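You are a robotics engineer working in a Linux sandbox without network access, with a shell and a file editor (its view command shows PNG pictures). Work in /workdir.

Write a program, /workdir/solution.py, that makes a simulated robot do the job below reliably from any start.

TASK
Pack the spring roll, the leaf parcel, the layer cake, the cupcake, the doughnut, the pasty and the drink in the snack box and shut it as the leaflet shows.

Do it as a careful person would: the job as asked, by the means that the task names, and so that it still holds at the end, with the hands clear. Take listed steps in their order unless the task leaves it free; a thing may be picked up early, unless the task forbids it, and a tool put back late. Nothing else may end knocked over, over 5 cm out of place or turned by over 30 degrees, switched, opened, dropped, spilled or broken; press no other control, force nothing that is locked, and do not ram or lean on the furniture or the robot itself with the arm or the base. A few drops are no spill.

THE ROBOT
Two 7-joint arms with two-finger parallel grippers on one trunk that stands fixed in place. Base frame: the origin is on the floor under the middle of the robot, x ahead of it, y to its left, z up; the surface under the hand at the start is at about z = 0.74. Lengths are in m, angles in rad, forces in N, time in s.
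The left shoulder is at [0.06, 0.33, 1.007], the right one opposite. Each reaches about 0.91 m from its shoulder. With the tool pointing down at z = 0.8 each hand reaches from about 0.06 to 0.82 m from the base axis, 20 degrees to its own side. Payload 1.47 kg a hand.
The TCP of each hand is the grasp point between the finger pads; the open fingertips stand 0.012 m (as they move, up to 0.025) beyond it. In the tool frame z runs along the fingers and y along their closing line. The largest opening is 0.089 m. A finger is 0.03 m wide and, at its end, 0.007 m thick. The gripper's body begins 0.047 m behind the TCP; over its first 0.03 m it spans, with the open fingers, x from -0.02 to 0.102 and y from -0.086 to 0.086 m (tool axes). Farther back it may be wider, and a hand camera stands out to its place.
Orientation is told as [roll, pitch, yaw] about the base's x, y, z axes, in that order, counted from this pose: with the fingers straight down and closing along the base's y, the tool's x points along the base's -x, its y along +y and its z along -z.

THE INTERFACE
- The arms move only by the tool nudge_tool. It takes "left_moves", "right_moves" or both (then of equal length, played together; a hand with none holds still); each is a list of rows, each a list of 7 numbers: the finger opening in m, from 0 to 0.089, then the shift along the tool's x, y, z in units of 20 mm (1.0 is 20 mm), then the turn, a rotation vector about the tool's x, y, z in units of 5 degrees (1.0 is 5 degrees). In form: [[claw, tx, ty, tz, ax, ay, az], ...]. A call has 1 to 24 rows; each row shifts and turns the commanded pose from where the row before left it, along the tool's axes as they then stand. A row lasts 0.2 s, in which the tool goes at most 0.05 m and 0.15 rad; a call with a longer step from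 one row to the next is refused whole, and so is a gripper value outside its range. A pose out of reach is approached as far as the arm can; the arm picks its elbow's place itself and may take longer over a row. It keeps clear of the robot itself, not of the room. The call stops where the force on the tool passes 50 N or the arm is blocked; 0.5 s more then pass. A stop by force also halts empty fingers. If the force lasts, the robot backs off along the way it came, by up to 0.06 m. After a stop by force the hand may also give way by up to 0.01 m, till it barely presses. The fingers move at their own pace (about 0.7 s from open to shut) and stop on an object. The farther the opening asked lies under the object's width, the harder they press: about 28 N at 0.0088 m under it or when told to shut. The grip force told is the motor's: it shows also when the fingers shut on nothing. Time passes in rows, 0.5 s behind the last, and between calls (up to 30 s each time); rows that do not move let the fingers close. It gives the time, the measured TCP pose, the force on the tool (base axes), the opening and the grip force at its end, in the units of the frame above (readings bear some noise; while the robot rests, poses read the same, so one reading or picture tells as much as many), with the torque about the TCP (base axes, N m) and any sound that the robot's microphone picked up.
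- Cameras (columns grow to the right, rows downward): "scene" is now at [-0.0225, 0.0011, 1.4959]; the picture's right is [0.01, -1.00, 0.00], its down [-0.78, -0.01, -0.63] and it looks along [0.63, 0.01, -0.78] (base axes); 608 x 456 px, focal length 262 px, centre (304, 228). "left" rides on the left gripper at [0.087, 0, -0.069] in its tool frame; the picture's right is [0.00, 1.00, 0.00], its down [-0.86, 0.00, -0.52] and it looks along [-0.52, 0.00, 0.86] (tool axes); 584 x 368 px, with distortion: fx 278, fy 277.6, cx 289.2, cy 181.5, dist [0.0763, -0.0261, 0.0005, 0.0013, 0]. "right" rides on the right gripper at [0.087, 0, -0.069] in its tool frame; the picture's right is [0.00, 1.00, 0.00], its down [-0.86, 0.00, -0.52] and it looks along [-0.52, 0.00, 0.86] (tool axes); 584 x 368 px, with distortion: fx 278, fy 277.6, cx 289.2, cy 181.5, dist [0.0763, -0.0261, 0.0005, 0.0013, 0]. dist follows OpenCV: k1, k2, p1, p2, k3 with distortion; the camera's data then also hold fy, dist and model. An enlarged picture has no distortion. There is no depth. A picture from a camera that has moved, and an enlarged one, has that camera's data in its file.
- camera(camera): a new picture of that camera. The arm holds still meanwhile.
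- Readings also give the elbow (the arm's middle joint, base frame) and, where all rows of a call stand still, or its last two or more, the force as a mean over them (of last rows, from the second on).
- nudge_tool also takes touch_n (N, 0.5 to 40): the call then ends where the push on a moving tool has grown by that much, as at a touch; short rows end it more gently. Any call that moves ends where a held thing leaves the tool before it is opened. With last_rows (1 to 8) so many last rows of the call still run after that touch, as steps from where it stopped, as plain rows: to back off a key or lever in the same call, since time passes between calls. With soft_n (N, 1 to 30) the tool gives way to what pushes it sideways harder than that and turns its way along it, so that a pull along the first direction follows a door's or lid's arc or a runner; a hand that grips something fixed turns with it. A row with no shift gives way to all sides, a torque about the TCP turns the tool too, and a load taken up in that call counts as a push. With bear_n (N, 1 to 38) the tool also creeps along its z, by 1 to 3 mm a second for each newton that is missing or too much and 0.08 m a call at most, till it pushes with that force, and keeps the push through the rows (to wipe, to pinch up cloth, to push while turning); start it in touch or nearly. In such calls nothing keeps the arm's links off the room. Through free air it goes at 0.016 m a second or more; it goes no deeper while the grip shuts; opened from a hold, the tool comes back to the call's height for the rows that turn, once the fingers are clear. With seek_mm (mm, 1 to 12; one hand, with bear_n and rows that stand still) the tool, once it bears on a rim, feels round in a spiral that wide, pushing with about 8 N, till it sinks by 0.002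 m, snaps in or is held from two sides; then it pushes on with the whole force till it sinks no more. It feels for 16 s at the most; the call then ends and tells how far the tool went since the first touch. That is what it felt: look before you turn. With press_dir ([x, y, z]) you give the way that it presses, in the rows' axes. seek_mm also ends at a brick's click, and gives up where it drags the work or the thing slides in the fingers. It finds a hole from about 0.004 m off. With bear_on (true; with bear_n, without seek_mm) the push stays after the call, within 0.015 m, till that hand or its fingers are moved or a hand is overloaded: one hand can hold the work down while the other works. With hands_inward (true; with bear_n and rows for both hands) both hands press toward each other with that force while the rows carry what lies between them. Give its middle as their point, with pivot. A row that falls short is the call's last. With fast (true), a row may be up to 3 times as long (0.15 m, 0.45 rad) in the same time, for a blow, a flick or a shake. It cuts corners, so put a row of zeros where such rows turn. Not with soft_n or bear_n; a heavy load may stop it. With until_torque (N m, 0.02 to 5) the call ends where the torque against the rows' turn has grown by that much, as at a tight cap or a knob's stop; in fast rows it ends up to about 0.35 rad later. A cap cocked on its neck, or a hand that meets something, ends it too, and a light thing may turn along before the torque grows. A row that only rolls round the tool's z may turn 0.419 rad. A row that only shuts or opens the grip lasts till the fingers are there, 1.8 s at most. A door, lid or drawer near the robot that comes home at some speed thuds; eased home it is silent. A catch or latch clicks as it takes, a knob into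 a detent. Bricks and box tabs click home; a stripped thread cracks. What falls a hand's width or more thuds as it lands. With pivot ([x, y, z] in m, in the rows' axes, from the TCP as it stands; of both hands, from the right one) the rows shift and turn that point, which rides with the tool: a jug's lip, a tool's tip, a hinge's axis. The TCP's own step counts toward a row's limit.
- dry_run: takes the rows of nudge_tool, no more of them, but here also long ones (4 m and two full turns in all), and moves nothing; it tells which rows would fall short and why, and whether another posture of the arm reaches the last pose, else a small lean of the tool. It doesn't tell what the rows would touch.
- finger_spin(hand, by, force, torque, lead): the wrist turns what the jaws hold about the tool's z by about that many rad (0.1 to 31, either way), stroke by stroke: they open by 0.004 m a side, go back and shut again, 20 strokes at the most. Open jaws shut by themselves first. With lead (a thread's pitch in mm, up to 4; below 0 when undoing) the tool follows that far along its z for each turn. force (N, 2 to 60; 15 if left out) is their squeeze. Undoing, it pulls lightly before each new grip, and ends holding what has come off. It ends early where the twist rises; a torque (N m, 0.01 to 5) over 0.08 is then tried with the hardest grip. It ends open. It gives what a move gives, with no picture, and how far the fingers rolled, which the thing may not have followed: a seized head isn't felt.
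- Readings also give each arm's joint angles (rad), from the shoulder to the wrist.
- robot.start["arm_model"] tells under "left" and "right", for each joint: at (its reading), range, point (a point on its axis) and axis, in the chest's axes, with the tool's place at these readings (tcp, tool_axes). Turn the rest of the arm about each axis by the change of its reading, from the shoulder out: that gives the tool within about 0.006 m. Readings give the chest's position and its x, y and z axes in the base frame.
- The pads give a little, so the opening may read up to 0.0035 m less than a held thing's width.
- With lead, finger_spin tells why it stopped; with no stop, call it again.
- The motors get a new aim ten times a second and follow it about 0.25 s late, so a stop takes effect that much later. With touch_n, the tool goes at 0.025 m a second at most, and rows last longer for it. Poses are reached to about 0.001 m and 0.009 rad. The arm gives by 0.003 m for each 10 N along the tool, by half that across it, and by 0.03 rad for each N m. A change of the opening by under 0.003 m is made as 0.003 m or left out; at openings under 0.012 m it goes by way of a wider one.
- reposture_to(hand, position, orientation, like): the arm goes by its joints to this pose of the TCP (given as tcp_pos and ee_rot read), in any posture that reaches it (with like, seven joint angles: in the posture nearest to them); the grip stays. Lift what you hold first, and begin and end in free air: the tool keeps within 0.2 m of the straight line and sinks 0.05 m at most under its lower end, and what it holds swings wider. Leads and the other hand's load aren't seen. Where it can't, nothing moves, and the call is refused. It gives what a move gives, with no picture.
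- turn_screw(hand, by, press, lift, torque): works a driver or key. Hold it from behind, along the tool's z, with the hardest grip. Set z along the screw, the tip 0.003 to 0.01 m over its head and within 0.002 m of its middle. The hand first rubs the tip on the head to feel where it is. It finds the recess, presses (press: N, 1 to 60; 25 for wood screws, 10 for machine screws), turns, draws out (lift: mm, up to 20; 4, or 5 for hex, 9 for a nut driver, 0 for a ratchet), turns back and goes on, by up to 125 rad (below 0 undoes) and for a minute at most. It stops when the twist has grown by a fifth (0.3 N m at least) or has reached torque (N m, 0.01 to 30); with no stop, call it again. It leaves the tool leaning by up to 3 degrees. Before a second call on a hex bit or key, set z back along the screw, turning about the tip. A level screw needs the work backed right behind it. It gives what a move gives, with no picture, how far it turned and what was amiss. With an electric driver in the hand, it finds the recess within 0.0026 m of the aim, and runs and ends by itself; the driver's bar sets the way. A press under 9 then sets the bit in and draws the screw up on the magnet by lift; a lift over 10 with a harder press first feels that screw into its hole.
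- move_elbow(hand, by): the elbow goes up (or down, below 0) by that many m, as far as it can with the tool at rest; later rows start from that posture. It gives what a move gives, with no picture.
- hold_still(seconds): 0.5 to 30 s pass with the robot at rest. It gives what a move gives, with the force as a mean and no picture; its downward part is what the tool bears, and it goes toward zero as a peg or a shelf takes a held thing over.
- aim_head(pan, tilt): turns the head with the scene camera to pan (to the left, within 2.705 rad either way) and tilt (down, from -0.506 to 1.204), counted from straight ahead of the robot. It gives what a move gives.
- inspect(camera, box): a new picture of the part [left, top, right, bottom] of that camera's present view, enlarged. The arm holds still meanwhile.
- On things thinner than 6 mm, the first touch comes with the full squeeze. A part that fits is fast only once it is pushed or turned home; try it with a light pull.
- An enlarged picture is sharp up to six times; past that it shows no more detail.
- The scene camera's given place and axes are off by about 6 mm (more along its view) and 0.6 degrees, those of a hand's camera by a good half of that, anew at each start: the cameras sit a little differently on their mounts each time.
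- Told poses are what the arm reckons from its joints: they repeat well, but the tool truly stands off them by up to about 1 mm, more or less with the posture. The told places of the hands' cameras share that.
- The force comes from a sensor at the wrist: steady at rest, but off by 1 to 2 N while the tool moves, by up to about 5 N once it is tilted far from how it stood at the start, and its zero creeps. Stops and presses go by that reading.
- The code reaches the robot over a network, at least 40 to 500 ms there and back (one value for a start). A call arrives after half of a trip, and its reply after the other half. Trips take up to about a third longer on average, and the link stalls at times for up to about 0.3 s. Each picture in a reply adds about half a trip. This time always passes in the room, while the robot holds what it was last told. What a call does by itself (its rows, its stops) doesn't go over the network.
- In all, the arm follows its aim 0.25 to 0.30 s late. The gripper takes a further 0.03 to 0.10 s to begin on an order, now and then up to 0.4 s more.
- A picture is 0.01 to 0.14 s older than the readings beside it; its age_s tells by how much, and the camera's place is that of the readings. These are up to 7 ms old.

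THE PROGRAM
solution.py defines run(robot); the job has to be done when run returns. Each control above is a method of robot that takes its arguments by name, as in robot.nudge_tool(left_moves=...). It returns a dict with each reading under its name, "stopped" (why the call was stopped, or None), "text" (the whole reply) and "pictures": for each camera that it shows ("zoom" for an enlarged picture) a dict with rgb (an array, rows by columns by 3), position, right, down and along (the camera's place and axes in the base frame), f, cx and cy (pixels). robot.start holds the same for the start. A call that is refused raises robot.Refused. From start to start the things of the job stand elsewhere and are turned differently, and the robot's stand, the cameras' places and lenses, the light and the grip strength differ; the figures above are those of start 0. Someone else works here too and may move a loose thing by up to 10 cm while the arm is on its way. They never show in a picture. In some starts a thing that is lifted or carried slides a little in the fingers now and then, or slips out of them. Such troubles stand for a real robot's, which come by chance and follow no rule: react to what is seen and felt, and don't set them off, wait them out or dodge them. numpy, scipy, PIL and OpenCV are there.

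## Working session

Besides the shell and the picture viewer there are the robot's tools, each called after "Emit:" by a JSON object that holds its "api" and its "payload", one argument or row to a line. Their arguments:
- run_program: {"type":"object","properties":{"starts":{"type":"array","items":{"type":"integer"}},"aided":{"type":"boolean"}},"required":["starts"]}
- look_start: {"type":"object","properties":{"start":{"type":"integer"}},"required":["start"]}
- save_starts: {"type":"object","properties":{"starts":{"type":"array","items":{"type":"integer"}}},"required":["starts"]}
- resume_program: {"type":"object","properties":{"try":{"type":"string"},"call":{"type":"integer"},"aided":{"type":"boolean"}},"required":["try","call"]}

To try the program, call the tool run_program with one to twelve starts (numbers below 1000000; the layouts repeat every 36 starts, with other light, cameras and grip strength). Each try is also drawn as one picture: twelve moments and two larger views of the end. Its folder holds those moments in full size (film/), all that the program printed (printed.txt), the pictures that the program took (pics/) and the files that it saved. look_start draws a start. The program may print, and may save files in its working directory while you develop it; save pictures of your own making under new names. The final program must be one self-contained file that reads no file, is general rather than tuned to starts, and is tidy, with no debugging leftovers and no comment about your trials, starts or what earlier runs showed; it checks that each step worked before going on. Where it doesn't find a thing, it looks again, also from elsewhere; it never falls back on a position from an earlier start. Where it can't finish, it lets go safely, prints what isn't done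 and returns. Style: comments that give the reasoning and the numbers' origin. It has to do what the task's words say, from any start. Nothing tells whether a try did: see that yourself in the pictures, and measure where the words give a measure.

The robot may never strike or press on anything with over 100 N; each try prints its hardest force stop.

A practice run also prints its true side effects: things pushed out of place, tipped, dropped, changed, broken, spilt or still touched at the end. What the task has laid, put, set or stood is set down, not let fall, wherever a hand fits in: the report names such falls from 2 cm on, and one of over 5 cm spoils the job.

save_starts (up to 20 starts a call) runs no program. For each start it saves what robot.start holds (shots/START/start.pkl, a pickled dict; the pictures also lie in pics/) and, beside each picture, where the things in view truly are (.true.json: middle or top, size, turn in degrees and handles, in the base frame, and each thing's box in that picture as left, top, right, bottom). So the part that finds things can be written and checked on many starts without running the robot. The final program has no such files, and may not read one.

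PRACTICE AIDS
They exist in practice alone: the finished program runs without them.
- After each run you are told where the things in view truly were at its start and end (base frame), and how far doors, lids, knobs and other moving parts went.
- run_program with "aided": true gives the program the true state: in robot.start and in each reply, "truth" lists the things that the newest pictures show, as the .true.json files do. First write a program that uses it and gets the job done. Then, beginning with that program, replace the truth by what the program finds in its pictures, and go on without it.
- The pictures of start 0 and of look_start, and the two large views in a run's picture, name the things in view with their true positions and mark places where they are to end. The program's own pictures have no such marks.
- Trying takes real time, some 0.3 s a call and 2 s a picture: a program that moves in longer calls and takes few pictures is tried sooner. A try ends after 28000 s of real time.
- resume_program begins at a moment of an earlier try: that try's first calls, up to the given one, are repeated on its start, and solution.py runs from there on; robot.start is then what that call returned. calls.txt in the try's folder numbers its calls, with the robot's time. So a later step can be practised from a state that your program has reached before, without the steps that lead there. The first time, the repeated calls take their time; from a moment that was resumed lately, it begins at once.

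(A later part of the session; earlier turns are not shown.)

```bash
cd /workdir/dev; cat p1_rig.py p3_things.py
```

```text
class Rig:
    """The robot's calls, in terms of poses."""

    def __init__(self, robot):
        self.robot, self.now = robot, robot.start
        chest = np.array(robot.start["chest position"])
        self.arm = {h: Arm(robot.start["arm_model"][h], chest, SIDE[h]) for h in HANDS}
        self.aim = {h: self.pose(h) for h in HANDS}  # rows count from the commanded pose
        self.gap = {h: min(self.now[h + "_width"], .089) for h in HANDS}

    def pose(self, hand):
        T = shift(*self.now[hand + "_tcp_pos"])
        T[:3, :3] = Rotation.from_euler("xyz", self.now[hand + "_ee_rot"]).as_matrix()
        return T @ DOWN

    def joints(self, hand):
        return np.array(self.now[hand + "_joint angles"])

    def call(self, name, **arguments):
        reply = getattr(self.robot, name)(**arguments)
        self.now = {**self.now, **reply}
        return reply

    def arrived(self, reply, goals):
        """Books the commanded poses after a move and tells whether it ran to its end."""
        done = not reply["stopped"] and "out of reach" not in reply["text"]
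        for hand, goal in goals.items():
            self.aim[hand] = goal if done else self.pose(hand)
        return done

    def play(self, ways, **options):
        """ways: for each hand a list of (pose, opening), one a row."""
        for first in range(0, max(map(len, ways.values())), 24):
            moves, goals = {}, {}
            for hand, way in ways.items():
                rows, goals[hand] = [], self.aim[hand]
                for T, gap in way[first:first + 24]:
                    step = inverse(goals[hand]) @ T
                    rows.append([float(v) for v in (gap, *step[:3, 3] / .02, *rotvec(step) / (5 * DEG))])
                    goals[hand], self.gap[hand] = T, gap
                moves[hand + "_moves"] = rows
            if not self.arrived(self.call("nudge_tool", **moves, **options), goals):
                return False
        return True

    def line(self, start, goal, gap, step=.025):
        """Rows of a straight move; step is the way a row (0.2 s)."""
        count = max(np.linalg.norm(goal[:3, 3] - start[:3, 3]) / step,
                    np.linalg.norm(rotvec(inverse(start) @ goal)) / .12, 1)
        return [(blend(start, goal, s), gap) for s in np.linspace(0, 1, int(np.ceil(count)) + 1)[1:]]

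    def follow(self, ways, **options):
        """Plays the rows to their end. A light hold flickers, and the call then ends as if the thing were lost:
        the move goes on from the nearest row, and the next picture tells whether it is."""
        for _ in range(6):
            done = self.play(ways, **options)
            if done or "left the tool" not in self.now["text"]:
                break
            off = [[np.linalg.norm((T - self.aim[hand]) * [.1, .1, .1, 1]) for T, _ in way] for hand, way in ways.items()]
            ways = {hand: way[np.sum(off, 0).argmin():] for hand, way in ways.items()}
        return done

    def glide(self, hand, goal, step=.025, **options):
        return self.follow({hand: self.line(self.aim[hand], goal, self.gap[hand], step)}, **options)

    def fingers(self, **gaps):
        """Sets the openings. A call that tells of a loosened hold ends early, so it is given once more."""
        return any(self.play({h: [(self.aim[h], float(np.clip(gap, 0, .089)))] for h, gap in gaps.items()}) for _ in range(2))

    def grips(self, hand):
        """Whether the fingers press on something. In free air they read 0.3 N at most; single readings jump about."""
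        return np.median([self.call("hold_still", seconds=.5)[hand + "_finger_force"] for _ in range(3)]) > .55

    def empty(self, hand):
        """A light hold reads much like none, so the fingers try one step further before they count as empty."""
        if self.grips(hand):
            return False
        self.fingers(**{hand: self.gap[hand] - FINGER_STEP})
        return not self.grips(hand)

    def bears(self, hand):
        """The upward force on the resting hand."""
        return self.call("hold_still", seconds=.5)[hand + "_force"][2]

    def swing(self, hand, q, goal=None, halvings=2):
        """Goes by the joints to posture q; goal is its exact tool pose. A long way that is refused is halved."""
        goal = self.arm[hand].tool(q) if goal is None else goal
        angles = Rotation.from_matrix((goal @ DOWN)[:3, :3]).as_euler("xyz")
        try:
            reply = self.call("reposture_to", hand=hand, position=goal[:3, 3].tolist(),
                              orientation=angles.tolist(), like=q.tolist())
        except self.robot.Refused:
            return halvings > 0 and self.swing(hand, (self.joints(hand) + q) / 2, None, halvings - 1) \
                and self.swing(hand, q, goal, halvings - 1)
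        return self.arrived(reply, {hand: goal})


# ---------------------------------------------------------------- the box and the leaflet
# Box axes: origin on the table under the floor's middle, x toward the lid's hinge, y to the left.
# The sizes are those of the card, taken from close pictures.

RIM = .071      # the walls' height
BACK = .074     # from the middle to the front wall and to the back wall, which carries the hinge
LID = .145      # from the hinge to the tuck flap's crease
FLAP = .065
CREASE = .0975  # from the middle to a wing's crease; the side walls stand from 0.101 to 0.106
WING = [(.0085, 0), (.022, .005), (.0355, .017), (.047, .035), (.0625, .063), (.0625, .118), (0, .14)]  # out, along lid


def lid_frame(box, lid):
    """On the hinge, z along the lid; lid is 0 upright and 90 degrees shut."""
    return box @ shift(BACK, 0, RIM) @ turn(y=-lid)


def wing_frame(box, lid, fold, side):
    return lid_frame(box, lid) @ shift(y=side * CREASE) @ turn(z=side * fold)


def flap_frame(box, lid, fold):
    return lid_frame(box, lid) @ shift(z=LID) @ turn(y=-fold)


def both_sides(*lines):
    return [np.array(line) * [1, side, 1] for line in lines for side in (1, -1)]


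SHARP_EDGES = outline(*both_sides(  # the tray's rim, corners and foot, and the wings' outline
    [(-.073, .014, RIM), (-.073, .105, RIM)], [(-BACK, .1055, RIM), (-BACK, .1055, 0), (-BACK, 0, 0)],
    [(-BACK, .1068, RIM), (BACK, .1068, RIM)], [(-BACK, .101, RIM), (BACK, .101, RIM)],
    [(-BACK, .1055, 0), (BACK, .1055, 0)], [(BACK, CREASE + s, RIM + t) for s, t in WING]))
BOX_EDGES = np.concatenate([SHARP_EDGES, outline(*both_sides(  # with the shaded creases inside, and the flap
    [(-.05, .1, .002), (.073, .1, .002), (.073, 0, .002)], [(.073, .1, .002), (.073, .1, RIM)],
    [(BACK, y, RIM + LID + z) for y, z in ((.093, 0), (.093, .044), (.087, .059), (.072, FLAP), (0, FLAP))]))])
# What a shut box shows from the front: a dark seam along each side of the lid, and the front wall's edges and thumb
# notch. A wing that stays outside covers its seam, and a flap that stays outside covers the notch.
SHUT_SIGNS = [outline(*[[(-.07, side * y, RIM), (.07, side * y, RIM)] for y in (.0983, .1012)]) for side in (1, -1)] + [
    outline(*both_sides([(-BACK, .014, RIM), (-BACK, .1055, RIM), (-BACK, .1055, 0), (-BACK, 0, 0)])),
    outline([(-BACK, .0115 * np.cos(a), RIM - .0115 * np.sin(a)) for a in np.linspace(.3, np.pi - .3, 8)])]

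LEAFLET = turn(y=30 * DEG)  # the board, 0.42 by 0.305, leans back; origin in the middle of its foot
LEAFLET_EDGES = outline(*[apply(LEAFLET, [(0, y, z) for y, z in line]) for line in (
    [(-.21, .004), (.21, .004), (.21, .304), (-.21, .304), (-.21, .004)],
    [(-.085, .016), (-.184, .016), (-.184, .085), (-.085, .085), (-.085, .016)],
    *([(-.201, z), (.201, z)] for z in (.1005, .187)), *([(y, .013), (y, .274)] for y in (-.067, .067)),
    *([(y + .052, .066), (y + .017, .092), (y - .052, .067), (y - .052, .042), (y - .018, .017), (y + .052, .044),
       (y + .052, .066)] for y in (0, .135)))], spacing=.012)


# ---------------------------------------------------------------- the food
# Sizes are from close pictures. tips: how high the fingertips stay while they hold it. squeeze: how far under
# its width the fingers are sent; that gives 1 to 3 N (the first, third, fourth and fifth give 0.6 N a mm).
# spots: in box axes, where it is set down, then where it is pushed to. The gripper only fits over the
# middle of the box, so the first five are pushed out to the sides and the back; the last two fill the middle.
# shuns: a grip that is the last resort. A sideways lean bears on the stiff parcel's edges and loosens as it settles;
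# the pasty's ends are pointed.

Food = namedtuple("Food", "length width height corner tips squeeze spots shuns", defaults=[None])
FOODS = {
    "spring roll": Food(.078, .032, .026, .008, .010, .0035, [(-.017, .018), (-.017, .073)]),
    "leaf parcel": Food(.070, .030, .025, .008, .010, .0009, [(.006, -.02), (.035, -.02), (.035, -.073)], "lean"),
    "layer cake": Food(.056, .030, .024, .002, .009, .002, [(-.035, -.02), (-.035, -.073)]),
    "cupcake": Food(.048, .048, .038, .024, .009, .005, [(0, -.013), (.046, -.028)]),
    "doughnut": Food(.054, .054, .021, .027, .003, .0055, [(-.003, .009), (.043, .027)]),
    "pasty": Food(.072, .032, .021, .016, .006, .0014, [(-.026, .022)], "ends"),
    "drink": Food(.055, .055, .040, .0275, .027, .003, [(-.027, -.026)]),
}
# How else a food may lie after a fall, where that changes its looks: (degrees rolled about x, its foot's height).
TOPPLED = {"layer cake": [(90, .015)], "cupcake": [(75, .018)], "doughnut": [(90, .027), (180, .021)], "drink": [(79, .02)]}
FLOOR = .002  # the top of the box's floor


def rests(name):
    """The poses in which the food lies on a level with its middle over the origin, the upright one first."""
    return [shift(0, FOODS[name].height / 2 * np.sin(roll * DEG), foot) @ turn(x=roll * DEG)
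            for roll, foot in [(0, 0), *TOPPLED.get(name, [])]]
```

```bash
cd /workdir/dev; cat p7_shut.py p_doc.py dbg.py dbg2.py
```

```text
WINGS_IN = 94 * DEG  # a little past square, so that they pass inside the side walls
LID_HALF = 38 * DEG  # the wings are caught behind the walls here, and there is still room for fingers on them
LID_SHUT = 91 * DEG  # arm and card give by a degree
FLAP_IN = 126 * DEG  # from 102 degrees on, the flap's tip swings inside the front wall; the rest is to spare
LEVER = .045         # from the flap's crease to each fingertip
WING_LEANS = np.array([12, 22, 32])  # the more the hand leans, the farther off the box may stand
WING_STEPS = [(0, fold) for fold in np.linspace(0, WINGS_IN, 20)] + [(lid, WINGS_IN) for lid in np.linspace(0, LID_HALF, 21)]


def wing_pinch(box, lid, fold, side, lean, place=(.042, .109)):
    """Holds a wing by its faces, with the fingertips at place (out, along the lid; by default its top corner).
    The hand leans outward from the lid's direction by lean degrees."""
    return wing_frame(box, lid, fold, side) @ shift(0, side * place[0], place[1]) @ turn(x=-side * lean * DEG) \
        @ turn(z=side * 90 * DEG) @ DOWN @ shift(z=-tip_depth(0))


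def wing_way(box, side, lean):
    """Down on the open wing, in with it, and on with the lid."""
    way = [wing_pinch(box, *step, side, lean) for step in WING_STEPS]
    return [way[0] @ shift(z=-.05)] + way


def wing_holds(box, side):
    """Ways to a folded wing from the front, about level: 0.01 over the rim, and as far under the flap tip's arc."""
    return np.array([[wing_pinch(box, LID_HALF, 89 * DEG, side, lean, (.044, .07)) @ shift(z=-back) for back in (.08, 0)]
                     for lean in (52, 49)])


def flap_vee(box, lid, fold, about, lift=0.0):
    """A row with one fingertip on the flap's back. From a right angle on, the other one lies on the lid, and
    the hand points along the middle of that V: so neither slides on the card, which would drag the box."""
    half = (np.pi - max(fold, 90 * DEG)) / 2
    T, gap = lid_frame(box, lid) @ turn(y=min(half, 20 * DEG + fold / 3)), 2 * LEVER * np.sin(half)
    T[:3, 3] = apply(flap_frame(box, lid, fold), [(.001 + lift, 0, LEVER)])[0]
    return T @ shift(gap / 2) @ turn(z=about) @ DOWN @ shift(z=-tip_depth(gap)), gap


def lid_press(box, lid, lean, gap, about):
    """A row with the rear fingertip where flap_vee leaves it on the lid."""
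    T = box @ turn(y=-lean)
    T[:3, 3] = apply(lid_frame(box, lid), [(.001, 0, LID - LEVER)])[0]
    return T @ shift(-gap / 2) @ turn(z=about) @ DOWN @ shift(z=-tip_depth(gap)), gap


def tuck_rows(box, about):
    """The rows that fold the flap, and those that then lower the lid: up to 72 degrees with the flap held in,
    and, as its tip is then behind the front wall, the rest of the way with one finger on the lid."""
    lids = np.linspace(LID_HALF, 72 * DEG, 20)
    gap = flap_vee(box, 0, FLAP_IN, about)[1]
    return ([flap_vee(box, LID_HALF, 0, about, lift) for lift in (.06, .04, .02, .01)]
            + [flap_vee(box, LID_HALF, fold, about) for fold in np.linspace(0, FLAP_IN, 24)],
            [flap_vee(box, lid, FLAP_IN, about) for lid in lids]
            + [lid_press(box, lids[-1], lean, gap, about) for lean in np.linspace(lids[-1] - (np.pi - FLAP_IN) / 2, 0, 8)]
            + [lid_press(box, lids[-1], 0, wider, about) for wider in np.linspace(gap, .065, 4)]
            + [lid_press(box, lid, 0, .065, about) for lid in np.linspace(lids[-1], LID_SHUT, 12)])


class Shutter(Hands):
    def play(self, ways, what):
        if not self.rig.follow(ways):
            print(self.rig.now['text'][:300])  #D
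            raise Stuck(f"something stopped the hand at {what}")

    def get_to(self, hand, ways, what, costs=0.0):
        """Like go, for ways that touch the box. Where there's no route, it tries again from the hand's own side."""
        for _ in range(2):
            best = self.go(hand, ways, hand_balls(self.rig.gap[hand]), self.scene.room(), costs, work=self.scene.slabs())
            if best is not None:
                return best
            self.withdraw(hand)
        raise Stuck(f"the {hand} hand doesn't get to {what}")

    def pinched(self):
        return all(.001 < self.rig.now[hand + "_width"] < .005 for hand in HANDS)  # a wing reads 0.0019

    def pinch_wings(self):
        """Gives each hand's way from there."""
        rig, scene, leans = self.rig, self.scene, {}
        rig.fingers(left=.03, right=.03)
        for _ in range(4):
            box = scene.box
            for hand in HANDS:
                ways = np.array([wing_way(box, SIDE[hand], lean)[::4] for lean in WING_LEANS])
                leans[hand] = WING_LEANS[self.get_to(hand, ways, "its wing", WING_LEANS / 20)]
            for hand in HANDS:
                self.eyes.look(hand)
            if apart(box, scene.box) < .01:
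                ways = {hand: wing_way(scene.box, SIDE[hand], leans[hand]) for hand in HANDS}
                if rig.follow({hand: [(blend(rig.aim[hand], way[1], s), .03) for s in (.4, .7, 1)]
                               for hand, way in ways.items()}, touch_n=4):
                    rig.fingers(left=0, right=0)
                    if self.pinched():
                        return ways
                print('pinch', [rig.now[h + '_width'] for h in HANDS])  #D
                for hand in HANDS:
                    self.let_go_wing(hand)
        raise Stuck("the fingers don't get hold of the wings")

    def fold_wings(self):
        """Folds both wings in, and lowers the lid by them until they are behind the side walls."""
        ways = self.pinch_wings()
        self.scene.folds = LID_HALF, WINGS_IN, 0
        self.play({hand: [(T, 0) for T in way[1:]] for hand, way in ways.items()}, "the wings")
        if not self.pinched():
            raise Stuck("a wing slipped out of the fingers")

    def let_go_wing(self, hand):
        self.rig.fingers(**{hand: .03})
        self.rig.glide(hand, self.rig.aim[hand] @ shift(z=-.06))

    def step_aside(self, hand):
        """Lets go of the wing and moves off to the side, where the wrist has room to turn."""
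        self.let_go_wing(hand)
        self.rig.glide(hand, shift(y=SIDE[hand] * .1) @ self.rig.aim[hand])

    def tuck_flap(self):
        """The flap takes 2 N to fold, which would swing the lid and shift the box: one hand holds both by a wing."""
        rig, scene = self.rig, self.scene
        box, room = scene.box, scene.room()
        choices = [tuck_rows(box, about * DEG) for about in (90, -90)]
        tucks = np.array([[T for T, _ in (fold + lower)[::3]] for fold, lower in choices])
        holder, folder = min((HANDS, HANDS[::-1]), key=lambda hands:
                             self.plan.postures(hands[0], wing_holds(box, SIDE[hands[0]]), hand_balls(.03), room)[1].min()
                             + self.plan.postures(hands[1], tucks, hand_balls(.05), room)[1].min())
        self.step_aside(holder)
        holds = wing_holds(box, SIDE[holder])
        out, hold = holds[self.get_to(holder, holds, "the folded wing")]
        rig.glide(holder, hold, .015)
        rig.fingers(**{holder: 0})
        if not self.pinched():
            raise Stuck("the fingers don't get hold of the folded wing")
        self.step_aside(folder)
        rig.fingers(**{folder: choices[0][0][0][1]})
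        fold, lower = choices[self.get_to(folder, tucks, "the flap")]
        self.play({folder: fold}, "the flap")
        scene.folds = LID_HALF, WINGS_IN, FLAP_IN
        rig.fingers(**{holder: .016})
        rig.glide(holder, out, .015)
        self.withdraw(holder)
        self.play({folder: lower}, "the lid")
        rig.glide(folder, shift(z=.08) @ rig.aim[folder])
        scene.folds = 90 * DEG, 90 * DEG, 90 * DEG

    def looks_shut(self):
        self.make_way("right")
        self.rig.fingers(right=.089)
        return self.face("right", apply(self.scene.box, [(-.02, 0, RIM)])[0], .25, yaws=(0,)) and self.eyes.sees_shut("right")

    def press_lid(self):
        self.rig.fingers(right=.065)
        ways = np.array([[shift(z=up) @ lid_press(self.scene.box, LID_SHUT, 0, .065, about * DEG)[0] for up in (.08, 0)]
                         for about in (90, -90)])
        over, down = ways[self.get_to("right", ways, "the lid")]
        self.rig.glide("right", down, touch_n=8)
        self.rig.glide("right", over)

    def shut(self):
        for hand in HANDS:
            self.withdraw(hand)
        self.fold_wings()
        self.tuck_flap()
        self.withdraw("right")
        if not self.looks_shut():
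            self.press_lid()
            if not self.looks_shut():
                raise Stuck("the lid doesn't lie flush with its wings and flap inside")
        self.withdraw("right")


def let_go(rig):
    """Lowers a food that is still held until it rests, opens the fingers a little and draws them back."""
    for hand in HANDS:
        if rig.gap[hand] > .02 and not rig.empty(hand):
            rig.glide(hand, shift(z=TABLE + tip_depth(0) - rig.aim[hand][2, 3]) @ rig.aim[hand], touch_n=2)
        rig.fingers(**{hand: max(rig.gap[hand] + LOOSE, .03)})
        rig.glide(hand, rig.aim[hand] @ shift(z=-.08), touch_n=5)


def run(robot):
    rig, scene = Rig(robot), Scene(np.eye(4))
    try:
        eyes = Eyes(rig)
        scene, packer = eyes.scene, Packer(rig, eyes)
        packer.survey()
        report(eyes)  #D
        packer.pack_all()
        Shutter(rig, eyes).shut()
    except (Stuck, robot.Refused) as trouble:
        let_go(rig)
        left_out = [name for name in FOODS if scene.in_box(name) is None]
        print(f"Stopped, as {trouble}. Not packed: {', '.join(left_out) or 'nothing'}. The box isn't shut.")
    else:
        print("All seven are in the box, and it is shut.")
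"""Packs seven snacks in a card box, and shuts it as its leaflet shows: wings and tuck flap inside the walls.

The box and the leaflet are found by their edges, the foods by their colours; every picture that is taken corrects
the scene, so a thing that someone moves is followed. Each food is held with 1 to 3 N (it dents from 7), set down in
the middle of the box, where the gripper fits, and pushed from there to its place. Where the open lid stands in the
way of a food, the box is slid aside and later back. Then both hands fold the wings in, and one holds the box while
the other tucks the flap and lowers the lid. Lengths are in m, angles in rad, forces in N.
"""


import pickle
AM={'left': {'at': [1.38963, -0.52674, -0.99065, 2.23559, -0.45867, 1.25, -2.51851], 'range': [[-3.05433, 3.05433], [-2.02458, 2.05949], [-3.05433, 3.05433], [-0.05236, 3.15905], [-3.05433, 3.05433], [-1.65806, 3.10669], [-3.05433, 3.05433]], 'point': [[0.06, 0.33, 0.0], [0.06, 0.33, 0.0], [0.0335, 0.4749, 0.2533], [0.0811, 0.4583, 0.2678], [0.383, 0.2839, 0.2253], [0.383, 0.2839, 0.2253], [0.4446, 0.2396, 0.1282]], 'axis': [[0.0, 0.0, -1.0], [0.9836, 0.1802, 0.0], [0.0906, -0.4944, -0.8645], [0.4088, 0.81, -0.4204], [-0.7706, 0.5532, 0.3165], [0.5831, 0.8124, -0.0004], [0.0012, -0.0004, 1.0]], 'slides': [False, False, False, False, False, False, False], 'tcp': [0.4444, 0.2397, -0.0216], 'tool_axes': [[-1.0, -0.0006, 0.0012], [-0.0006, 1.0, 0.0004], [-0.0012, 0.0004, -1.0]]}, 'right': {'at': [1.49802, -0.4016, -0.89448, 2.03104, -0.31643, 1.37706, -2.43578], 'range': [[-3.05433, 3.05433], [-2.02458, 2.05949], [-3.05433, 3.05433], [-0.05236, 3.15905], [-3.05433, 3.05433], [-1.65806, 3.10669], [-3.05433, 3.05433]], 'point': [[0.06, -0.33, 0.0], [0.06, -0.33, 0.0], [0.0517, -0.4442, 0.2697], [0.0947,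 -0.4171, 0.2825], [0.3768, -0.2081, 0.29], [0.3768, -0.2081, 0.29], [0.4349, -0.1586, 0.1932]], 'axis': [[0.0, 0.0, 1.0], [-0.9974, 0.0727, 0.0], [-0.0284, -0.3899, 0.9204], [-0.5721, 0.7614, 0.3049], [0.747, 0.6372, -0.1895], [-0.6491, 0.7607, -0.0007], [0.0028, 0.0015, -1.0]], 'slides': [False, False, False, False, False, False, False], 'tcp': [0.4353, -0.1583, 0.0434], 'tool_axes': [[-1.0, -0.0005, -0.0028], [-0.0005, 1.0, 0.0015], [0.0028, 0.0015, -1.0]]}}
TRUTH={}
_call=Rig.call
def _dbg_call(self,name,**a):
    try: r=_call(self,name,**a)
    except self.robot.Refused as e:
        print('   !! refused',name,str(e)[:200]); raise
    for t in r.get('truth') or []: TRUTH[t['name']]=t
    for l in r['text'].split('\n'):
        if any(k in l for k in('leant','stopped','sound','heard','short','reach')) and 'as much as was asked' not in l and 'left the tool' not in l: print('   !! t=%.0f'%r.get('t',-1),l[:l.find(';')][:110])
    return r
Rig.call=_dbg_call
_init=Rig.__init__
def _dbg_init(self,robot):
    if 'arm_model' not in robot.start: robot.start['arm_model']=AM
    for t in robot.start.get('truth') or []: TRUTH[t['name']]=t
    _init(self,robot)
Rig.__init__=_dbg_init
def angs(rig,tag,cams=('scene',)):
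    if not TRUTH: return
    for k in list(TRUTH):
        if 'now' in TRUTH[k]: del TRUTH[k]
    for c in cams: rig.call('camera',camera=c)
    g=lambda n:TRUTH.get('snack box '+n,{}).get('now')
    b=TRUTH.get('snack box',{})
    f=TRUTH.get('snack box tuck flap')
    if f: tag+=' [lid %.1f]'%np.degrees(np.arccos(min(1,(f['pivot'][2]-.811)/.145)))
    print(tag,'flap',g('tuck flap'),'W',g('left lid wing'),g('right lid wing'),'box',*b.get('centre')[:2],b.get('yaw'),b.get('tilt'),'F',*rig.now['left_force'],'|',*rig.now['right_force'])

def tell(self, name, tag):
    if name not in self.scene.foods: print('  ',tag,'not seen'); return
    P = inverse(self.scene.box) @ self.scene.foods[name]
    B = inverse(self.scene.bench) @ self.scene.box
    t=TRUTH.get(name); b=TRUTH.get('snack box'); x=''
    if t and b:
        TB=shift(*b['centre'][:2],TABLE)@turn(z=b['yaw']*DEG+np.pi/2); e=(inverse(TB)@np.r_[t['centre'],1])[:2]-P[:2,3]; eb=(TB-self.scene.box)[:2,3]
        if np.abs(e).max()>.004: x+=' true+%s'%(e*1000).round()
        if np.abs(eb).max()>.003: x+=' box+%s'%(eb*1000).round()
        if t['tilt']>3: x+=' TILT %s'%t['tilt']
    f=FOODS[name]
    k=int(np.argmin([np.linalg.norm(P[:2,3]-g) for g in f.spots])); e=(P[:2,3]-f.spots[k])*1000; a=wrap(heading(P),np.pi)/DEG*(f.length>f.width)
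    print(' '+tag[0]+(' %d,%d/%d'%(*e,a) if np.abs(e).max()>4 or abs(a)>5 else '')+x,end='' if k<len(f.spots)-1 else ' t%d\n'%self.rig.now['t'])


def report(eyes):
    if not TRUTH: return
    sc=eyes.scene; b=TRUTH['snack box']
    print('survey t%d box'%eyes.rig.now['t'],((sc.box[:2,3]-b['centre'][:2])*1e3).round(),*['%s %s'%(n[:4],('%.0f'%(np.linalg.norm(sc.foods[n][:2,3]-TRUTH[n]['centre'][:2])*1e3) if n in TRUTH else '?') if n in sc.foods else 'MISS') for n in FOODS])


LOG=[]
_view=Eyes.view
def _dbg_view(self,camera):
    import sys
    v=_view(self,camera); fs=[]; f=sys._getframe(1); L={}
    while f and len(fs)<3:
        if f.f_code.co_name not in('look',): fs.append(f.f_code.co_name); L={**{k:f.f_locals[k] for k in('name','stage','pose') if k in f.f_locals},**L}
        f=f.f_back
    sc=getattr(self,'scene',None); r=self.rig
    e=dict(tag=' '.join(fs[:2]+[str(L.get('name','')),str(L.get('stage',''))]),camera=camera,truth=dict(TRUTH),seen=[t['name'] for t in r.now.get('truth') or []],aim=dict(r.aim),gap=dict(r.gap),
           now={k:x for k,x in r.now.items() if k not in('pictures','truth','arm_model')},scene=sc and dict(box=sc.box,bench=sc.bench,leaflet=sc.leaflet,foods=dict(sc.foods),folds=sc.folds))
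    if fs[0]=='sag': e['grip']=L['pose']
    LOG.append(e); pickle.dump(LOG,open('log.pkl','wb'))
    return v
Eyes.view=_dbg_view
```

```bash
cd /workdir/dev; cat p4_plan.py
```

```text
# ---------------------------------------------------------------- keeping clear

class Stuck(Exception):
    """The job can't go on; the message says why."""


def slab(pose, low, high, corner=0.0):
    """A block between two corners in the axes of pose; its upright edges may be rounded."""
    return pose @ shift(*np.add(low, high) / 2), np.subtract(high, low) / 2, corner


def clearance(slabs, centres, radii):
    """The least distance between the balls (the last axis of centres) and the slabs."""
    least = np.inf
    for pose, half, corner in slabs:
        out = np.abs((centres - pose[:3, 3]) @ pose[:3, :3]) - half
        flat = np.hypot(np.maximum(out[..., 0] + corner, 0), np.maximum(out[..., 1] + corner, 0)) - corner
        least = np.minimum(least, (np.hypot(np.maximum(flat, 0), np.maximum(out[..., 2], 0)) - radii).min(-1))
    return least


def food_balls(food, pose):
    """Balls that fill a food lying at pose."""
    r, end = max(food.width, food.height) / 2, (food.length - food.width) / 2
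    return np.c_[apply(pose, [(x, 0, food.height / 2) for x in (-end, 0, end)]), [r] * 3]


class Scene:
    """Where things were last seen."""

    def __init__(self, box):
        self.bench = self.box = box
        self.leaflet = None
        self.foods = {}
        self.lost = set()  # foods that have been out of sight or out of the fingers, and may have toppled
        self.folds = 0.0, 0.0, 0.0  # of the lid, its wings and its flap

    def room(self):
        """The table, the wall at its right end and the other job's things on its left, each with a margin."""
        slabs = [slab(shift(z=TABLE), (-2, -2, -1), (2, 2, -.004)),
                 slab(self.bench, (-2, -1, -1), (2, -.55, 2)),
                 slab(self.bench, (-.4, .4, 0), (.5, 1.5, .09)), slab(self.bench, (.18, .46, 0), (.5, 1.5, .38))]
        if self.leaflet is None:  # until it has been measured, keep off the whole corner that it stands in
            return slabs + [slab(self.bench, (.11, -.6, 0), (.5, -.03, .29))]
        return slabs + [slab(self.leaflet @ LEAFLET, (-.005, -.215, 0), (.02, .215, .313))]

    def tray(self):
        return [slab(self.box, (x - .001, -.106, 0), (x + .001, .106, RIM)) for x in (-BACK, BACK)] \
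            + [slab(self.box, (-BACK, y - .003, 0), (BACK, y + .003, RIM)) for y in (-.103, .103)]

    def lid(self):
        lid, wings, flap = self.folds
        return [slab(lid_frame(self.box, lid), (-.002, -.1, 0), (.002, .1, LID)),
                slab(flap_frame(self.box, lid, flap), (-.002, -.093, 0), (.002, .093, FLAP))] \
            + [slab(wing_frame(self.box, lid, wings, side) @ shift(y=side * .031), (-.002, -.031, .01), (.002, .031, .14))
               for side in (1, -1)]

    def food_slabs(self, without=None):
        foods = [(FOODS[name], pose) for name, pose in self.foods.items() if name != without]
        return [slab(pose, (-f.length / 2, -f.width / 2, 0), (f.length / 2, f.width / 2, f.height), f.corner)
                for f, pose in foods]

    def slabs(self, without=None):
        return self.room() + self.tray() + self.lid() + self.food_slabs(without)

    def in_box(self, name):
        """The food's pose in box axes if it lies in the box, else None."""
        pose = inverse(self.box) @ self.foods.get(name, shift(9))
        return pose if abs(pose[0, 3]) < BACK and abs(pose[1, 3]) < .1 else None

    def forget(self, name):
        self.foods.pop(name, None)
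        self.lost.add(name)

    def move_box(self, box):
        """What is in the box goes with it."""
        self.foods = {name: pose if self.in_box(name) is None else box @ self.in_box(name)
                      for name, pose in self.foods.items()}
        self.box = box

    def with_box(self, box):
        """The scene as it would be with the box at another place."""
        other = copy(self)
        other.move_box(box)
        return other


LEVERS = np.array([.5, .5, .3, .4, .2, .2, .1])  # about how far the hand goes for a radian of each joint


class Planner:
    """Finds postures and ways between them that touch nothing."""

    def __init__(self, rig):
        self.rig = rig

    def postures(self, hand, ways, balls, slabs, least=.001):
        """ways: (N, K) tool poses, each row to be passed on straight lines; balls: the hand and its load, which
        have to stay the distance least off the slabs.
        Gives for each way the best first posture and its cost, which is infinite where there is none."""
        arm = self.rig.arm[hand]
        best, costs = np.zeros((len(ways), 7)), np.full(len(ways), np.inf)
        spare = clearance(slabs, apply(ways, balls[:, :3]), balls[:, 3]).min(1)
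        free = np.flatnonzero(spare > least)
        for swivel in (-.7, -.35, 0, .35, .7) if len(free) else ():
            first, good = arm.solve(ways[free, 0], swivel)
            q, strain = first, np.zeros(len(free))
            for k in range(ways.shape[1]):
                last, (q, there) = q, arm.follow(q, ways[free, k])
                centres, radii = arm.shape(q, balls[:0])
                good &= there & arm.sound(q) & (clearance(slabs, centres, radii) > .015)
                # Fast joints mean a singular wrist; an elbow that swings inward nears the head and the other arm.
                strain = np.maximum(strain, np.abs(q - last).max(-1) + 5 * np.maximum(.24 - arm.side * centres[:, 3, 1], 0))
            cost = np.where(good, strain + .3 * abs(swivel) + .01 / (spare[free] - least + .002), np.inf)
            better = cost < costs[free]
            best[free[better]], costs[free[better]] = first[better], cost[better]
        return best, costs

    def open_to(self, hand, way, balls, slabs, least):
        """Whether the arm can pass these tool poses from where it is without a touch."""
        arm, q = self.rig.arm[hand], self.rig.joints(hand)
        for pose in way:
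            q, there = arm.follow(q, pose)
            if not there or np.minimum(q - arm.low, arm.high - q).min() < .01 or clearance(slabs, *arm.shape(q, balls)) < least:
                return False
        return True

    def spare(self, hand, q, balls, slabs):
        """The clearance of postures q from the slabs and from the other arm."""
        other = OTHER[hand]
        centres, radii = self.rig.arm[hand].shape(q, balls)
        theirs, sizes = self.rig.arm[other].shape(self.rig.joints(other), hand_balls(self.rig.gap[other]))
        apart = np.linalg.norm(centres[..., None, radii > .0075, :] - theirs[sizes > .0075, None], axis=-1) \
            - radii[radii > .0075] - sizes[sizes > .0075, None]
        return np.minimum(clearance(slabs, centres, radii), apart.min((-1, -2)) - .02)

    def routes(self, hand, q, balls, slabs, margin):
        """Lists of postures that lead to q with the joints moving evenly from one to the next. A swing is less
        exact than rows, so its clearance has to grow from that of the two ends up to margin, over 0.4 m."""
        arm, start = self.rig.arm[hand], self.rig.joints(hand)
        balls = np.r_[balls, [[.094, 0, -.084, .03]]]  # the camera's corners, which may sweep round
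        ends = np.array([start, q])
        least = self.spare(hand, ends, balls, slabs) - .004

        def length(a, b):
            return np.linalg.norm((b - a) * LEVERS, axis=-1)

        def extend(a, b):
            """The last clear posture on the way from a to b, and whether that is b."""
            way = np.linspace(a, b, 3 + int(np.abs(b - a).max() / .08))
            need = np.minimum((least + margin * length(way[:, None], ends) / .4).min(1), margin)
            clear = self.spare(hand, way, balls, slabs) > need
            return way[max(np.argmin(np.r_[clear, False]) - 1, 0)], clear.all()

        def shorten(route):
            if len(route) == 1:
                return []
            far = next(i for i in range(len(route) - 1, 0, -1) if i == 1 or extend(route[0], route[i])[1])
            return [route[far]] + shorten(route[far:])

        if extend(start, q)[1]:
            yield [q]
        # Else two trees grow from the ends, toward postures between them with the tool drawn up, back or aside.
        chance = np.random.default_rng(0)
        between = start + chance.choice([0, 0, .5, 1, 1], (900, 1)) * (q - start)
        poses = arm.tool(between)
        poses[:, :3, 3] += chance.uniform([-.35, -.35, 0], [.08, .35, .35], (900, 3)) * chance.choice([.15, .5, 1], (900, 1)) ** [1, 1, .2]
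        stops, there = arm.follow(between, poses, 8)
        trees = [[[start]], [[q]]]
        for stop in stops[there & arm.sound(stops)]:
            branches = []
            for tree in trees:
                branch = tree[length(np.array([branch[-1] for branch in tree]), stop).argmin()]
                stop, met = extend(branch[-1], stop)
                branches.append(branch + [stop])
                tree.append(branches[-1])
            if met:
                route = branches[0] + branches[1][-2::-1]
                yield shorten(route if route[0] is start else route[::-1])
            trees.reverse()

    def travel(self, hand, q, goal, balls, slabs):
        """Takes the hand to posture q (tool pose goal); the robot may refuse a way, then the next is tried."""
        for margin in (.04, .04, .025, .025):
            before = self.rig.joints(hand)
            found = self.routes(hand, q, balls, slabs, margin)
            routes = list(islice(found, 1))
            if routes and len(routes[0]) > 1:
                routes += islice(found, 6)
                routes.sort(key=lambda route: (np.linalg.norm(np.diff([before] + route, axis=0) * LEVERS, axis=1) + .1).sum())
            for route in chain(routes, islice(found, 6)):
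                if all(self.rig.swing(hand, stop) for stop in route[:-1]) and self.rig.swing(hand, q, goal):
                    return True
                if np.abs(self.rig.joints(hand) - before).max() > .01:
                    break
        return False
```

```bash
cd /workdir/dev; cat p0_core.py p2_see.py
```

```text
from collections import namedtuple
from copy import copy
from itertools import chain, islice, product

import cv2
import numpy as np
from scipy.optimize import least_squares
from scipy.spatial.transform import Rotation

DEG = np.pi / 180
HANDS = ("left", "right")
SIDE = {"left": 1, "right": -1}
OTHER = {"left": "right", "right": "left"}
TABLE = 0.74
FINGER_STEP = .0032  # just over the least change of the opening that the gripper makes


# ---------------------------------------------------------------- poses (4 x 4 matrices, stackable)

def shift(x=0.0, y=0.0, z=0.0):
    T = np.eye(4)
    T[:3, 3] = x, y, z
    return T


def turn(x=0.0, y=0.0, z=0.0):
    """A turn by this rotation vector."""
    T = np.eye(4)
    T[:3, :3] = Rotation.from_rotvec([x, y, z]).as_matrix()
    return T


def inverse(T):
    return np.linalg.inv(T)


def apply(T, points):
    return np.asarray(points) @ np.swapaxes(T[..., :3, :3], -1, -2) + T[..., None, :3, 3]


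def rotvec(T):
    return Rotation.from_matrix(T[..., :3, :3]).as_rotvec()


def blend(A, B, s):
    """The pose at share s of the straight way from A to B."""
    T = A @ turn(*s * rotvec(inverse(A) @ B))
    T[:3, 3] = A[:3, 3] + s * (B[:3, 3] - A[:3, 3])
    return T


def heading(T):
    return np.arctan2(T[1, 0], T[0, 0])


def apart(A, B):
    return np.linalg.norm(A[:3, 3] - B[:3, 3])


def upright(T):
    return T[2, 2] > .9


def upside_down(T):
    return T[2, 2] < -.9


def wrap(angle, period=2 * np.pi):
    return (angle + period / 2) % period - period / 2


DOWN = np.diag([-1.0, 1.0, -1.0, 1.0])  # fingers down, closing along y, camera toward the robot
CAMERA = shift(.087, 0, -.0693) @ turn(y=-np.arcsin(.5165)) @ turn(z=90 * DEG)  # in tool axes, as the task gives it


# ---------------------------------------------------------------- the robot's shape and joints

def tip_depth(gap):
    """How far the fingertips stand beyond the TCP: the fingers swing on links."""
    return np.interp(gap, [0, .03, .045, .06, .075, .089], [.024, .0248, .0233, .0208, .017, .012])


def hand_balls(gap):
    """Balls (x, y, z, radius; tool axes) that fill the gripper at this opening."""
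    h, t = gap / 2, tip_depth(gap)
    a = np.interp(gap, [0, .03, .045, .06, .075, .089], [.85, .585, .45, .305, .155, 0])  # the links' swing
    knuckle = .035 + .053 * np.cos(a) - .021 * np.sin(a), -.091 + .053 * np.sin(a) + .021 * np.cos(a)
    quarter = [(x, h + .0035, t - d, .0035) for x in (.004, .0125) for d in (.0035, .012)]
    quarter += [(.0125, h + .0035, t - .024, .0035), (.005, h + .007, t - .016, .007), (.009, h + .009, t - .032, .007),
                (.009, h + .011, t - .046, .007), (.008, h + .026, t - .061, .007), (.006, *knuckle, .008),
                (.006, (h + .026 + knuckle[0]) / 2, (t - .061 + knuckle[1]) / 2, .007),
                (.009, .031, -.068, .022), (.009, .031, -.115, .024)]
    balls = [(i * x, j * y, z, r) for x, y, z, r in quarter for i in (1, -1) for j in (1, -1)]
    balls += [(0, 0, -.077, .031), (.094, 0, -.084, .02), (.062, 0, -.11, .016), (-.04, 0, -.103, .025),
              (0, 0, -.16, .045), (0, 0, -.21, .047)]
    return np.array(balls)


class Arm:
    """One arm's joints as robot.start tells them. All methods take stacks of postures."""

    def __init__(self, model, chest, side):
        self.side = side
        self.at = np.array(model["at"])
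        self.low, self.high = np.array(model["range"]).T
        self.point = np.array(model["point"]) + chest
        self.axis = np.array(model["axis"]) / np.linalg.norm(model["axis"], axis=1)[:, None]
        self.tool0 = shift(*(np.array(model["tcp"]) + chest))
        self.tool0[:3, :3] = Rotation.from_matrix(np.transpose(model["tool_axes"])).as_matrix()
        self.twist = np.zeros((7, 4, 4))
        for S, p, a in zip(self.twist, self.point, self.axis):
            S[:3, :3], S[:3, 3] = np.cross(np.eye(3), a), np.cross(p, a)
        # Balls (link, centre, radius) along the upper arm, round the elbow and along the forearm.
        P, A = self.point, self.axis
        along = A[4] * np.sign(A[4] @ (P[4] - P[3]))
        self.balls = [(2, P[1] + s * (P[2] - P[1]), .06) for s in (.5, .8)]
        self.balls += [(3, P[3] + s * A[3], .055) for s in (-.065, 0, .065)]
        self.balls += [(4, P[4] - s * along, .05) for s in (0, .06, .12, .18, .24, .3)]
        self.balls += [(4, P[4] - s * along + b * A[5], .045) for s in (0, .07) for b in (-.05, .05)]
        self.balls += [(5, P[6] - .1 * self.tool0[:3, 2], .052)]

    def links(self, q):
        angle = (q - self.at)[..., None, None]
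        T = np.eye(4) + np.sin(angle) * self.twist + (1 - np.cos(angle)) * (self.twist @ self.twist)
        for i in range(1, 7):
            T[..., i, :, :] = T[..., i - 1, :, :] @ T[..., i, :, :]
        return T

    def tool(self, q):
        return self.links(q)[..., 6, :, :] @ self.tool0

    def follow(self, q, goal, steps=4, free=np.ones(7)):
        """Least joint motion from q to the tool pose goal, as the robot's own rows move.
        Gives the postures and whether each is on its goal and well inside the joints' ranges."""
        q = np.array(np.broadcast_to(q, goal.shape[:-2] + (7,)))
        for step in range(steps + 1):
            L = self.links(q)
            T = L[..., 6, :, :] @ self.tool0
            error = np.concatenate([goal[..., :3, 3] - T[..., :3, 3],
                                    rotvec(goal[..., :3, :3] @ np.swapaxes(T[..., :3, :3], -1, -2))], -1)
            if step == steps:
                break
            A = np.einsum("...kij,kj->...ki", L[..., :3, :3], self.axis)
            P = np.einsum("...kij,kj->...ki", L[..., :3, :3], self.point) + L[..., :3, 3]
            J = np.concatenate([np.cross(A, T[..., None, :3, 3] - P), A], -1) * free[:, None]
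            dq = (J @ np.linalg.solve(np.swapaxes(J, -1, -2) @ J + 1e-5 * np.eye(6), error[..., None]))[..., 0]
            q += dq / np.maximum(1, np.abs(dq).max(-1, keepdims=True) / .5)
        return q, np.abs(error).max(-1) < 1e-3

    def sound(self, q):
        """Inside the joints' ranges, and the elbow bent enough that the tool can still go any way."""
        return (np.minimum(q - self.low, self.high - q).min(-1) > .06) & (q[..., 3] > .72)

    def solve(self, goal, swivel):
        """Elbow-up postures for a stack of tool poses, with the third joint (the elbow's swivel) as given."""
        wrist = goal[:, :3, 3] - .247 * goal[:, :3, 2] - self.point[0]
        q = np.tile([0, .2, 0, 1.9, 0, 1.1, 0], (len(goal), 1))
        q[:, 0], q[:, 2] = np.arctan2(wrist[:, 1], wrist[:, 0]) * self.axis[0, 2], swivel
        free = np.array([1, 1, 0, 1, 1, 1, 1.])
        for _ in range(2):  # the last joint only rolls the tool: set it first, so that the wrist needn't flip
            rest = inverse(self.tool(q)) @ goal
            q[:, 6] += np.arctan2(rest[:, 1, 0] - rest[:, 0, 1], rest[:, 0, 0] + rest[:, 1, 1]) \
                * np.sign(self.axis[6] @ self.tool0[:3, 2])
            q, there = self.follow(q, goal, 6, free)
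        q[:, [4, 6]] = wrap(q[:, [4, 6]])
        return q, there & self.sound(q)

    def shape(self, q, hand):
        """Centres and radii of the arm's balls and of hand (balls in tool axes)."""
        L = self.links(q)
        arm = [apply(L[..., link, :, :], [centre]) for link, centre, _ in self.balls]
        centres = np.concatenate(arm + [apply(L[..., 6, :, :] @ self.tool0, hand[:, :3])], -2)
        return centres, np.r_[[b[2] for b in self.balls], hand[:, 3]]


# ---------------------------------------------------------------- pictures

class View:
    """A picture with its lens bend taken out, and the pose of its camera (x right, y down, z along)."""

    def __init__(self, picture, mount=np.eye(4)):
        self.rgb = np.ascontiguousarray(picture["rgb"])
        f = picture["f"]
        self.K = np.array([[f, 0, picture["cx"] - .5], [0, picture.get("fy", f), picture["cy"] - .5], [0, 0, 1]])
        self.frame = np.ones(self.rgb.shape[:2], np.float32)  # 1 where there is picture
        if picture.get("dist") is not None:
            self.rgb, self.frame = (cv2.undistort(image, self.K, np.array(picture["dist"])) for image in (self.rgb, self.frame))
        self.frame = cv2.erode(self.frame, np.ones((5, 5)), borderValue=0)
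        self.told = shift(*picture["position"])
        self.told[:3, :3] = np.transpose([picture["right"], picture["down"], picture["along"]])
        self.pose = self.told @ mount
        self.slopes = {}

    def project(self, points):
        """Columns and rows of these points; those behind the camera land far outside."""
        X = (points - self.pose[:3, 3]) @ self.pose[:3, :3]
        return (X @ self.K.T)[..., :2] / np.maximum(X[..., 2:], 1e-3)

    def on_level(self, pixels, z):
        rays = np.c_[pixels, np.ones(len(pixels))] @ (self.pose[:3, :3] @ inverse(self.K)).T
        return self.pose[:3, 3] + rays * (z - self.pose[2, 3]) / np.minimum(rays[:, 2:], -1e-3)

    def sample(self, image, points):
        """The values of a float image at a grid of points; 0 outside."""
        return cv2.remap(image, self.project(points).astype(np.float32), None, cv2.INTER_LINEAR)

    def shows(self, points, slabs, grow=0.0, short=0.0):
        """Whether a grid of points lies in the picture, with no slab in the line of sight up to short before them."""
        clear = self.sample(self.frame, points) > .99
        rays = points - self.pose[:3, 3]
        end = 1 - short / np.linalg.norm(rays, axis=-1)
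        for pose, half, _ in slabs:
            origin, ray = (self.pose[:3, 3] - pose[:3, 3]) @ pose[:3, :3], rays @ pose[:3, :3] + 1e-12
            middle, reach = -origin / ray, (half + grow) / np.abs(ray)
            clear &= np.maximum((middle - reach).max(-1), 0) > np.minimum((middle + reach).min(-1), end)
        return clear

    def edge_strength(self, pixels, normals, blur):
        """0 to 1: how sharply the brightness changes across the given lines, blur pixels round them."""
        if blur not in self.slopes:
            grey = cv2.GaussianBlur(np.log(self.rgb.mean(2, dtype=np.float32) + 12), (0, 0), .8)
            gx, gy = np.gradient(grey)[::-1]
            size = gx * gx + gy * gy + .02 ** 2  # 2 % a pixel is about the grain: weaker slopes fade out
            tensor = np.dstack([gx * gx - gy * gy, 2 * gx * gy]) / size[..., None]  # by the doubled angle
            self.slopes[blur] = cv2.GaussianBlur(tensor * np.minimum(size, .15 ** 2)[..., None] ** .25 / .15 ** .5, (0, 0), blur)
        T = cv2.remap(self.slopes[blur], pixels.astype(np.float32), None, cv2.INTER_LINEAR)
        nx, ny = normals[..., 0], normals[..., 1]
        return (T[..., 0] * (nx * nx - ny * ny) + T[..., 1] * 2 * nx * ny) / (nx * nx + ny * ny + 1e-12)


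def outline(*lines, spacing=.008):
    """Short pieces (N, 2, 3) along these chains of corners."""
    pieces = []
    for line in map(np.array, lines):
        for a, b in zip(line, line[1:]):
            points = np.linspace(a, b, max(2, round(np.linalg.norm(b - a) / spacing) + 1))
            pieces += list(zip(points, points[1:]))
    return np.array(pieces)


def edge_score(view, pieces, poses, size):
    """Mean edge strength along the pieces for each of the poses; size (m) is how far off an edge still counts."""
    points = apply(poses, pieces.reshape(-1, 3))
    ends = view.project(points).reshape(len(poses), -1, 2, 2)
    scale = view.K[0, 0] / np.linalg.norm(points[len(poses) // 2].mean(0) - view.pose[:3, 3])
    along = ends[:, :, 1] - ends[:, :, 0]
    return view.edge_strength(ends.mean(2), along[..., ::-1] * [1, -1], max(.7, 2 ** round(np.log2(size * scale)))).mean(1)


def nudged(pose, steps):
    """The pose moved by each (shift, rotation vector) of steps, in its own axes."""
    T = np.tile(np.eye(4), (len(steps), 1, 1))
    T[:, :3, :3], T[:, :3, 3] = Rotation.from_rotvec(steps[:, 3:]).as_matrix(), steps[:, :3]
    return pose @ T


def fit_edges(view, pieces, pose, reach, step, finest=.0004, stay=0.0):
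    """The pose at which the pieces lie best on the picture's edges, within reach (three shifts, three turns)
    of the given one: a grid search, then finer ones round its best places. Gives the pose and its score.
    stay (score a square metre) keeps it from drifting along edges that leave a direction open."""
    unit = np.r_[np.ones(3), np.ones(3) / np.abs(pieces[..., :2]).max()]
    free = np.array(reach) > 0

    def grid(counts, size):
        return np.stack(np.meshgrid(*[np.arange(-n, n + 1) for n in counts]), -1).reshape(-1, 6) * size * unit

    def worth(poses, size):
        return edge_score(view, pieces, poses, size / 2) - stay * np.square(poses[:, :3, 3] - pose[:3, 3]).sum(1)

    poses = nudged(pose, grid(np.round(reach / unit / step), step))
    scores = np.concatenate([worth(part, step) for part in np.array_split(poses, len(poses) // 2000 + 1)])
    results = []
    for _ in range(4):
        best, size = poses[scores.argmax()], step
        scores[np.linalg.norm(poses[:, :3, 3] - best[:3, 3], axis=1) < 1.5 * step] = -1
        while size > finest:
            size /= 2
            near = nudged(best, grid(2 * free, size))
            score = worth(near, size)
            best = near[score.argmax()]
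        results.append((best, score.max()))
    return max(results, key=lambda r: r[1])
```

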